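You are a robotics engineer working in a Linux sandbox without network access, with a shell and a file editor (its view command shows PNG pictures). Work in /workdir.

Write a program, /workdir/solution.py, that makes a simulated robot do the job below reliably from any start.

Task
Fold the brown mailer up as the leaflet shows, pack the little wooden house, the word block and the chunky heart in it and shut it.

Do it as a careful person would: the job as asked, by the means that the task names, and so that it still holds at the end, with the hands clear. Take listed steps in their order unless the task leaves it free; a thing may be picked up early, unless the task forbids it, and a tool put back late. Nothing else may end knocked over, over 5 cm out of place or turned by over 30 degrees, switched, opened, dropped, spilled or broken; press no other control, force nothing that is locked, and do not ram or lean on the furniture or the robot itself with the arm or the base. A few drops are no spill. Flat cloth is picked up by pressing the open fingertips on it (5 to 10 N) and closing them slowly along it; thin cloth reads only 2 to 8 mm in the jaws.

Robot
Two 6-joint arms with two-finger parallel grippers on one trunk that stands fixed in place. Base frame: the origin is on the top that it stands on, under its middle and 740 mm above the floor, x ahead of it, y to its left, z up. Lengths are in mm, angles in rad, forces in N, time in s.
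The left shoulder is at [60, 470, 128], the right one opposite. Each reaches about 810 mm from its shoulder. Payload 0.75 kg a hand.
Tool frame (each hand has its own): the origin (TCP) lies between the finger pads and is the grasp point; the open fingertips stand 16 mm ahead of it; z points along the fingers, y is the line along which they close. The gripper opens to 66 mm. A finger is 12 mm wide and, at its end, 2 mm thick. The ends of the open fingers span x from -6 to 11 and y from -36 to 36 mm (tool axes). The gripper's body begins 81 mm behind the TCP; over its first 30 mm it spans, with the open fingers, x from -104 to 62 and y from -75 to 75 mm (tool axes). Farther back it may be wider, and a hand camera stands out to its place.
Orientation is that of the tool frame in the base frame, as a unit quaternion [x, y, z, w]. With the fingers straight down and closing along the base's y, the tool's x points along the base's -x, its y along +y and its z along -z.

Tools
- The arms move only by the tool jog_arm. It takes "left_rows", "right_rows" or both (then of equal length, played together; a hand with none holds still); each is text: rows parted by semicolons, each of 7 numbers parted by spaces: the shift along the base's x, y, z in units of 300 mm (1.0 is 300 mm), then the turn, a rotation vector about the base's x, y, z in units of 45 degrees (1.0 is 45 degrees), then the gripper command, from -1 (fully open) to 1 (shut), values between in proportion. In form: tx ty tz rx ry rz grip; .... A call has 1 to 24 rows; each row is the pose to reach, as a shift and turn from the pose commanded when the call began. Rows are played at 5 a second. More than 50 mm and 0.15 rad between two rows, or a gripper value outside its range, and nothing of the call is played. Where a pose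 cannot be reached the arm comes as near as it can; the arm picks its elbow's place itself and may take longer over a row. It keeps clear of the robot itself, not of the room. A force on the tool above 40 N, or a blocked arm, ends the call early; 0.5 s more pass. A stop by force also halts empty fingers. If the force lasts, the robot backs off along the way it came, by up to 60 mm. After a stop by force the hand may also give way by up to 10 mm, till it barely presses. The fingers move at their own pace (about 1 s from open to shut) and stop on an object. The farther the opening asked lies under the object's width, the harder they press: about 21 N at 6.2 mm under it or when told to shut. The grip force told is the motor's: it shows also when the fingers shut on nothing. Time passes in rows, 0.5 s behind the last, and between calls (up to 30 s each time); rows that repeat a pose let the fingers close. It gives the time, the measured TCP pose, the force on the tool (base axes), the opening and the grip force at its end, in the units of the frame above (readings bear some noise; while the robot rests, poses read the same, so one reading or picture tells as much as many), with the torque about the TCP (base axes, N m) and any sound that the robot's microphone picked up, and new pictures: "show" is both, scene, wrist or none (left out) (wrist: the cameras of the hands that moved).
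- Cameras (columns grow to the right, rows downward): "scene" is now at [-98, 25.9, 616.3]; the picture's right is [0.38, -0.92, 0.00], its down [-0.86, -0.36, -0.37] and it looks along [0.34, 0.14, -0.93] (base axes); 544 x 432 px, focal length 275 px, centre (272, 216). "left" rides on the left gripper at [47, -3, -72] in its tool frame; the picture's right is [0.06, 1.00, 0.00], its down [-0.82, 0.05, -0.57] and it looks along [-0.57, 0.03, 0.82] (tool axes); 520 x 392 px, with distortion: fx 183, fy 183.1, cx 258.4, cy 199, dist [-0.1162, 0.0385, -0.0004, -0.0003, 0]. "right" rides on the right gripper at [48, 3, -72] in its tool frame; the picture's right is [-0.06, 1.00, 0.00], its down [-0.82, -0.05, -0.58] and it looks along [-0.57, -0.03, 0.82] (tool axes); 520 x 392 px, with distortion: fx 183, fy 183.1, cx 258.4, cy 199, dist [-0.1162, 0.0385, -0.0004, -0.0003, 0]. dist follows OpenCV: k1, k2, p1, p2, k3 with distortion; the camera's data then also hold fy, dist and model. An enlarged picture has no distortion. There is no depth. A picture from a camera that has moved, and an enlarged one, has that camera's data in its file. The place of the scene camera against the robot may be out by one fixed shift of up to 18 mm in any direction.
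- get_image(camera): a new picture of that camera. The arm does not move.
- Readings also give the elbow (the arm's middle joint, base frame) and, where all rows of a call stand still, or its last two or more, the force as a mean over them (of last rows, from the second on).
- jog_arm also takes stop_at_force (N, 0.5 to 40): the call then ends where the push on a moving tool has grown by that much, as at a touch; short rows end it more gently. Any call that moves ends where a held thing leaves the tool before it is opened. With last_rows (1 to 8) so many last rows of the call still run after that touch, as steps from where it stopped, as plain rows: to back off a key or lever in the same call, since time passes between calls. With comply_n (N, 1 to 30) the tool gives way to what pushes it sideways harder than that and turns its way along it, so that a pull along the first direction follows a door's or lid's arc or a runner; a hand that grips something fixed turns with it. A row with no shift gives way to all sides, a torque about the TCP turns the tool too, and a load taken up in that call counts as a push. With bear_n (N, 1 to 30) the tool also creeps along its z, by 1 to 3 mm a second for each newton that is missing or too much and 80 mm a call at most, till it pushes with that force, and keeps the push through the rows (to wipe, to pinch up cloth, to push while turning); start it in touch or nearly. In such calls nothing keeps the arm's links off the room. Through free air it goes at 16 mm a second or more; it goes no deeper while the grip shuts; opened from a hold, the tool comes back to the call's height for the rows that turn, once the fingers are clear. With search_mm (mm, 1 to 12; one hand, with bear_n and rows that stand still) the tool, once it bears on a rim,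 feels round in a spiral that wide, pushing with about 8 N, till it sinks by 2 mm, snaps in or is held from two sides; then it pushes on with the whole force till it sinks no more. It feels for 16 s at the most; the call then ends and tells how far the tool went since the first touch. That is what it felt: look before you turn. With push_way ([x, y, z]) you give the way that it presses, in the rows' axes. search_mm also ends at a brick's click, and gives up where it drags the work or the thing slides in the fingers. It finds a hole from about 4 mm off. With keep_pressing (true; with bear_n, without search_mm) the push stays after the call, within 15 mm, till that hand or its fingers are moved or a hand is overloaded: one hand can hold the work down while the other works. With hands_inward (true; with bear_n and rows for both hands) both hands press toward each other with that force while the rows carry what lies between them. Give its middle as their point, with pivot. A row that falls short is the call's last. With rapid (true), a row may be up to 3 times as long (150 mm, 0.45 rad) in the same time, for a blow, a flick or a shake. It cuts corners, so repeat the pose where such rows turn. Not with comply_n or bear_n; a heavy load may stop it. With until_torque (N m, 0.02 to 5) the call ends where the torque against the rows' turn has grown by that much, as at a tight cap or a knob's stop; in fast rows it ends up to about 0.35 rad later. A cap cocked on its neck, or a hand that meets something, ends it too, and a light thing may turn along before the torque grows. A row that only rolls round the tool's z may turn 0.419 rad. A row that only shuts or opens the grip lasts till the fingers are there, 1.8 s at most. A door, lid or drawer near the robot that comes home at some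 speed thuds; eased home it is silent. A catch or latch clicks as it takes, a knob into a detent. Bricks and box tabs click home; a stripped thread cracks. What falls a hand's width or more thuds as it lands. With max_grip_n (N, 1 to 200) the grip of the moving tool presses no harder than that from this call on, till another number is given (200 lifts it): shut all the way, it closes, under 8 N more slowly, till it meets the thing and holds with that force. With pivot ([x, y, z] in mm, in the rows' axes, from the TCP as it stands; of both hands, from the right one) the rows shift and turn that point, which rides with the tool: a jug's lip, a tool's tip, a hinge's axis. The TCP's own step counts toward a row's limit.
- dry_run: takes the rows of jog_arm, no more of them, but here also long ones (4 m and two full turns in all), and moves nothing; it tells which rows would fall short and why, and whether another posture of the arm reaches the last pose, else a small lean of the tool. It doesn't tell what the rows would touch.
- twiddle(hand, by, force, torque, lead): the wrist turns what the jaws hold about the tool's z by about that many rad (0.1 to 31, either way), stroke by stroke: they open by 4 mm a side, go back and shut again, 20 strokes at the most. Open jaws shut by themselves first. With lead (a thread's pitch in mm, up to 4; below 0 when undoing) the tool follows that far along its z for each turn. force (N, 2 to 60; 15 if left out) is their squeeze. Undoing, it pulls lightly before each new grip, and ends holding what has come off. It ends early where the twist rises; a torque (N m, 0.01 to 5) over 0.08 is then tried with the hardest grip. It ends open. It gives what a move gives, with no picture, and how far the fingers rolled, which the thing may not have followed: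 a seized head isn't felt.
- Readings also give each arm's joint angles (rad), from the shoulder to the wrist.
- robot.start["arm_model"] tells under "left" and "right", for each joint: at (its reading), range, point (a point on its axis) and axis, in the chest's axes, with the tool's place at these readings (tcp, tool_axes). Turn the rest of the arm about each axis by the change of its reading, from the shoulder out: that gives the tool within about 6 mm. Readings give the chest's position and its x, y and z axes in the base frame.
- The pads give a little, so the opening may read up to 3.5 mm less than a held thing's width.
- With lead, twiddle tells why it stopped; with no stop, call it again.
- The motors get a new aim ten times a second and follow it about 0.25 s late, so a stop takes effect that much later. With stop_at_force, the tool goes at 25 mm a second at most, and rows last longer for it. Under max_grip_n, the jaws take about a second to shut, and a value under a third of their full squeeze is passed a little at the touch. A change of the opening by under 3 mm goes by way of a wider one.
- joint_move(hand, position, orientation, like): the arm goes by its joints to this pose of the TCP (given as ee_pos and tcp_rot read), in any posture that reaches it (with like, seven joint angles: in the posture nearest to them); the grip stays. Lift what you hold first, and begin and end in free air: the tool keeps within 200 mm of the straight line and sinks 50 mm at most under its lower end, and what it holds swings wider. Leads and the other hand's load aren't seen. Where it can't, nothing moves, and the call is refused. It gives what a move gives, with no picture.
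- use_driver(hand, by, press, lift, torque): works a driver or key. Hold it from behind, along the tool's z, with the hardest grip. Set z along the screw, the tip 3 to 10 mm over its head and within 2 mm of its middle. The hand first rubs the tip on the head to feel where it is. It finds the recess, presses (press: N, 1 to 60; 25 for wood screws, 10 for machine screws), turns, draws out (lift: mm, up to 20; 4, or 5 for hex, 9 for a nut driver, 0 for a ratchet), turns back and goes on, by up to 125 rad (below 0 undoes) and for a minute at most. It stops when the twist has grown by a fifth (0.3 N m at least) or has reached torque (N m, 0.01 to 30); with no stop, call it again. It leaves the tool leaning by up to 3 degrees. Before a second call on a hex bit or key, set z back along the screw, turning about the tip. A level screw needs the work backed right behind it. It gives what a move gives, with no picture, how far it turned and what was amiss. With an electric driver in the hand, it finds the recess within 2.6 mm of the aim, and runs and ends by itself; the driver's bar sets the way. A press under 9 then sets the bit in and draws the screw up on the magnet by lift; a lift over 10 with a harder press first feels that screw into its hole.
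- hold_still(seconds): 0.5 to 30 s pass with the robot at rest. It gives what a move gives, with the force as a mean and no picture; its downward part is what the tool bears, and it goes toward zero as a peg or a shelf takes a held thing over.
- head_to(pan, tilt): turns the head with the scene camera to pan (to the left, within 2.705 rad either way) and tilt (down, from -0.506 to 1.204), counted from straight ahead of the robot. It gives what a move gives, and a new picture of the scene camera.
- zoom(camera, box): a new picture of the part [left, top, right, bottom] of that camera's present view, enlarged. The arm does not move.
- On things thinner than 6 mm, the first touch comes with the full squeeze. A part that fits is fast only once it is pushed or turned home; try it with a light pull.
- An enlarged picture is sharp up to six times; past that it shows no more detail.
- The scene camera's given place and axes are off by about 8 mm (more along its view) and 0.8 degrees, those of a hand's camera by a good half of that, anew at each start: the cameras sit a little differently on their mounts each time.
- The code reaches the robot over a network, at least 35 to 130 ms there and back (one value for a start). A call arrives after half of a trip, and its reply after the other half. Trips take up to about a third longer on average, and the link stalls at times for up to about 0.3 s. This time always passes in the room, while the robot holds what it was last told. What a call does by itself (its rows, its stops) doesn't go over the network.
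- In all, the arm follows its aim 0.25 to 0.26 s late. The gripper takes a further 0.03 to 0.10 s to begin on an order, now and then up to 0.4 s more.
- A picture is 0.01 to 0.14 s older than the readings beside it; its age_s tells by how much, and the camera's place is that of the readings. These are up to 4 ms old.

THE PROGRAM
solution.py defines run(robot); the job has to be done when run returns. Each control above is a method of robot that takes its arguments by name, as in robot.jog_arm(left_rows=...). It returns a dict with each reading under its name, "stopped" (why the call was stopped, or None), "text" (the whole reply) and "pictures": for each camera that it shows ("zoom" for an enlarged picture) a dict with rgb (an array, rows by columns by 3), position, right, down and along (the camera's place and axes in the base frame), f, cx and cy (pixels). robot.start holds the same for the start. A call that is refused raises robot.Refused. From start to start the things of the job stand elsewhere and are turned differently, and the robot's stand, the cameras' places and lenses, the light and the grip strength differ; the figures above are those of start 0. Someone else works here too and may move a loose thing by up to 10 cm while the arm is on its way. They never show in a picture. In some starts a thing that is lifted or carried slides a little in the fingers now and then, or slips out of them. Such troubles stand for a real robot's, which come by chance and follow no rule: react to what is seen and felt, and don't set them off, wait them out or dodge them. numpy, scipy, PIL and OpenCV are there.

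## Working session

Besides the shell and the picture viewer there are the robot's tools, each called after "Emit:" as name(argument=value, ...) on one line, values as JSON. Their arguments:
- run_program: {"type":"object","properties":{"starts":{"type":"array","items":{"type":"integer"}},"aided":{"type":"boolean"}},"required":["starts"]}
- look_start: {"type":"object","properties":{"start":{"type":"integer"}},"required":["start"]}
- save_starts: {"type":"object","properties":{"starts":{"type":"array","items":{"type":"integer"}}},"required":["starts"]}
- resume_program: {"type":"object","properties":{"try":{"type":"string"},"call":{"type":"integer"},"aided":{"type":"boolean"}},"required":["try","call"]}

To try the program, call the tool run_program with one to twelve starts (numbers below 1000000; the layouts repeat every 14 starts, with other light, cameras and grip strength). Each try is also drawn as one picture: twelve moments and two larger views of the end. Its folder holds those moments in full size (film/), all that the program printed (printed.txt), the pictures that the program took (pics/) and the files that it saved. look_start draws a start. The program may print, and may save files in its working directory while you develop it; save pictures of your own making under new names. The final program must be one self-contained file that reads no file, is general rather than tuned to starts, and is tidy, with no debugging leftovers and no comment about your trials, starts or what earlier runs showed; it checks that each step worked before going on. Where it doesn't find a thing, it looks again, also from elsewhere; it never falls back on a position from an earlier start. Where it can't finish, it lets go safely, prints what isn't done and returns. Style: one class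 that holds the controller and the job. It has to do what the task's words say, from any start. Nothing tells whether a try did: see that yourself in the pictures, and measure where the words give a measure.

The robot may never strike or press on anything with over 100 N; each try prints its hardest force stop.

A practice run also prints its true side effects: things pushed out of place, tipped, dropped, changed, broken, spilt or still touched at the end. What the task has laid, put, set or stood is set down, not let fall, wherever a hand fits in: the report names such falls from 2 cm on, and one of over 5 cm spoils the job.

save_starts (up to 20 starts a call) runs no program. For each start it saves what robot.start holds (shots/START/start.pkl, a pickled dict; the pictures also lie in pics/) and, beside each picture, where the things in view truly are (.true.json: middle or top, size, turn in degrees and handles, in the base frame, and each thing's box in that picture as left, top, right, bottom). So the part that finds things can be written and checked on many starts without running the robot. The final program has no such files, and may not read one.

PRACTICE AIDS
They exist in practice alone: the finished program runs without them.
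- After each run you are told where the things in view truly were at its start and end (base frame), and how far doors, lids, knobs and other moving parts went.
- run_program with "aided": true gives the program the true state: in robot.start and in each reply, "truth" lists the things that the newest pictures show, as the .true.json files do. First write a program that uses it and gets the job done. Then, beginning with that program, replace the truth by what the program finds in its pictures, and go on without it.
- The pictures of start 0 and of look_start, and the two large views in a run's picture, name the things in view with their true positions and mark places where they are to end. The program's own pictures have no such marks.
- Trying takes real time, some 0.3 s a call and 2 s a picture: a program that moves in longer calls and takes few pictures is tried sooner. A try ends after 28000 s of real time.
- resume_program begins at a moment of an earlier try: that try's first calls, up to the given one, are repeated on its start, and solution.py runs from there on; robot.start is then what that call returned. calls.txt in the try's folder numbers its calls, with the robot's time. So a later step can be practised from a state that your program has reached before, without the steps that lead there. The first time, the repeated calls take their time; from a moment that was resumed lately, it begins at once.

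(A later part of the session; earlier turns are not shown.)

View /workdir/v/ends.png

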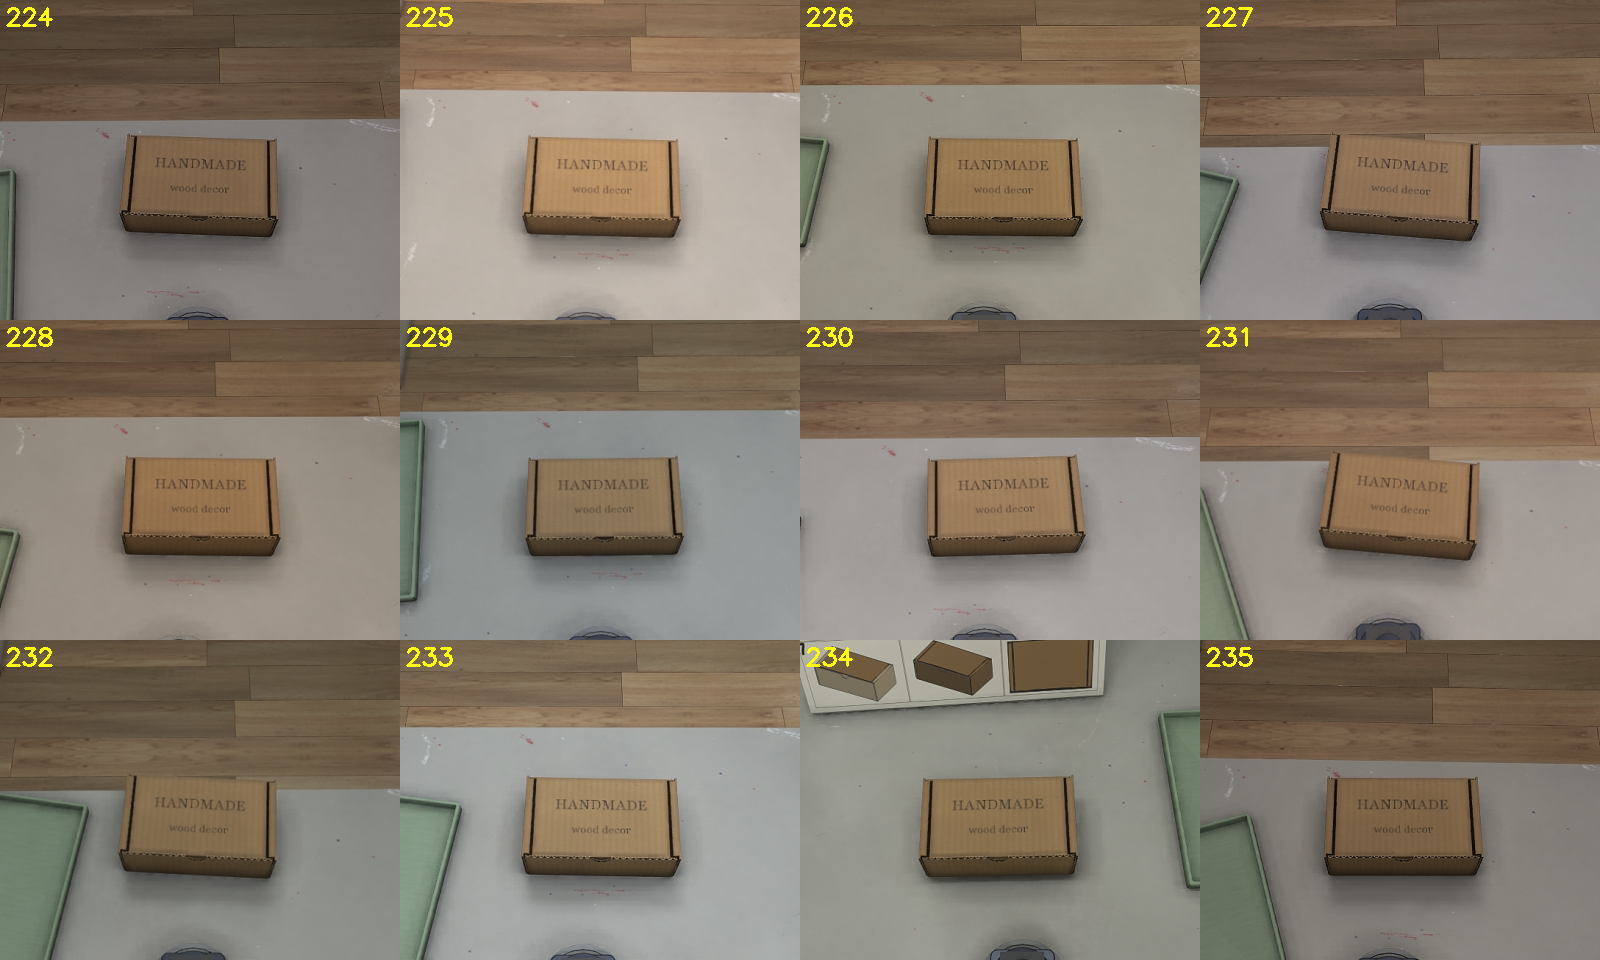

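View /workdir/runs/073_start232/film.png

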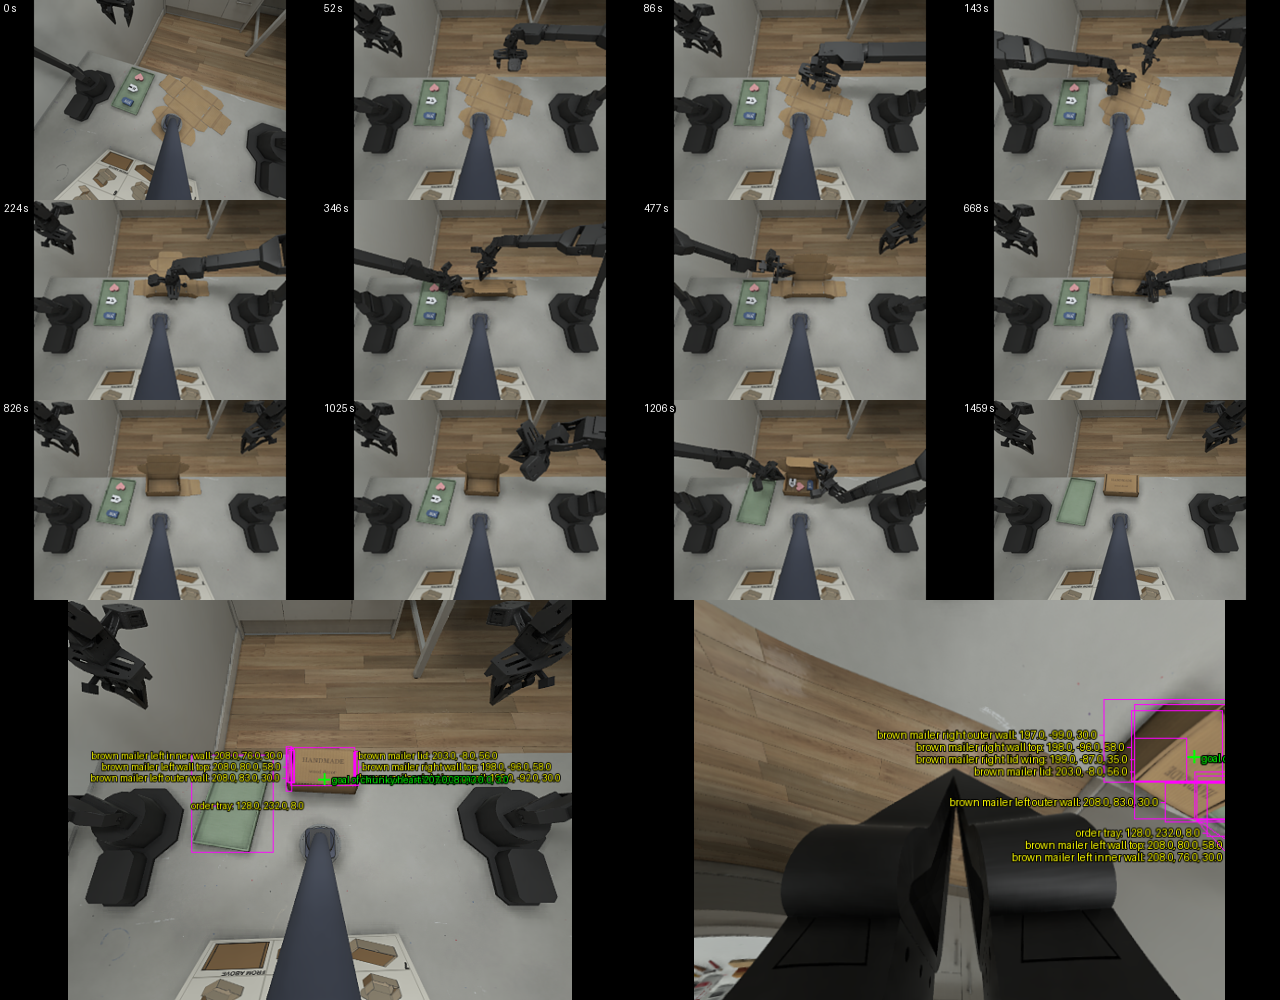

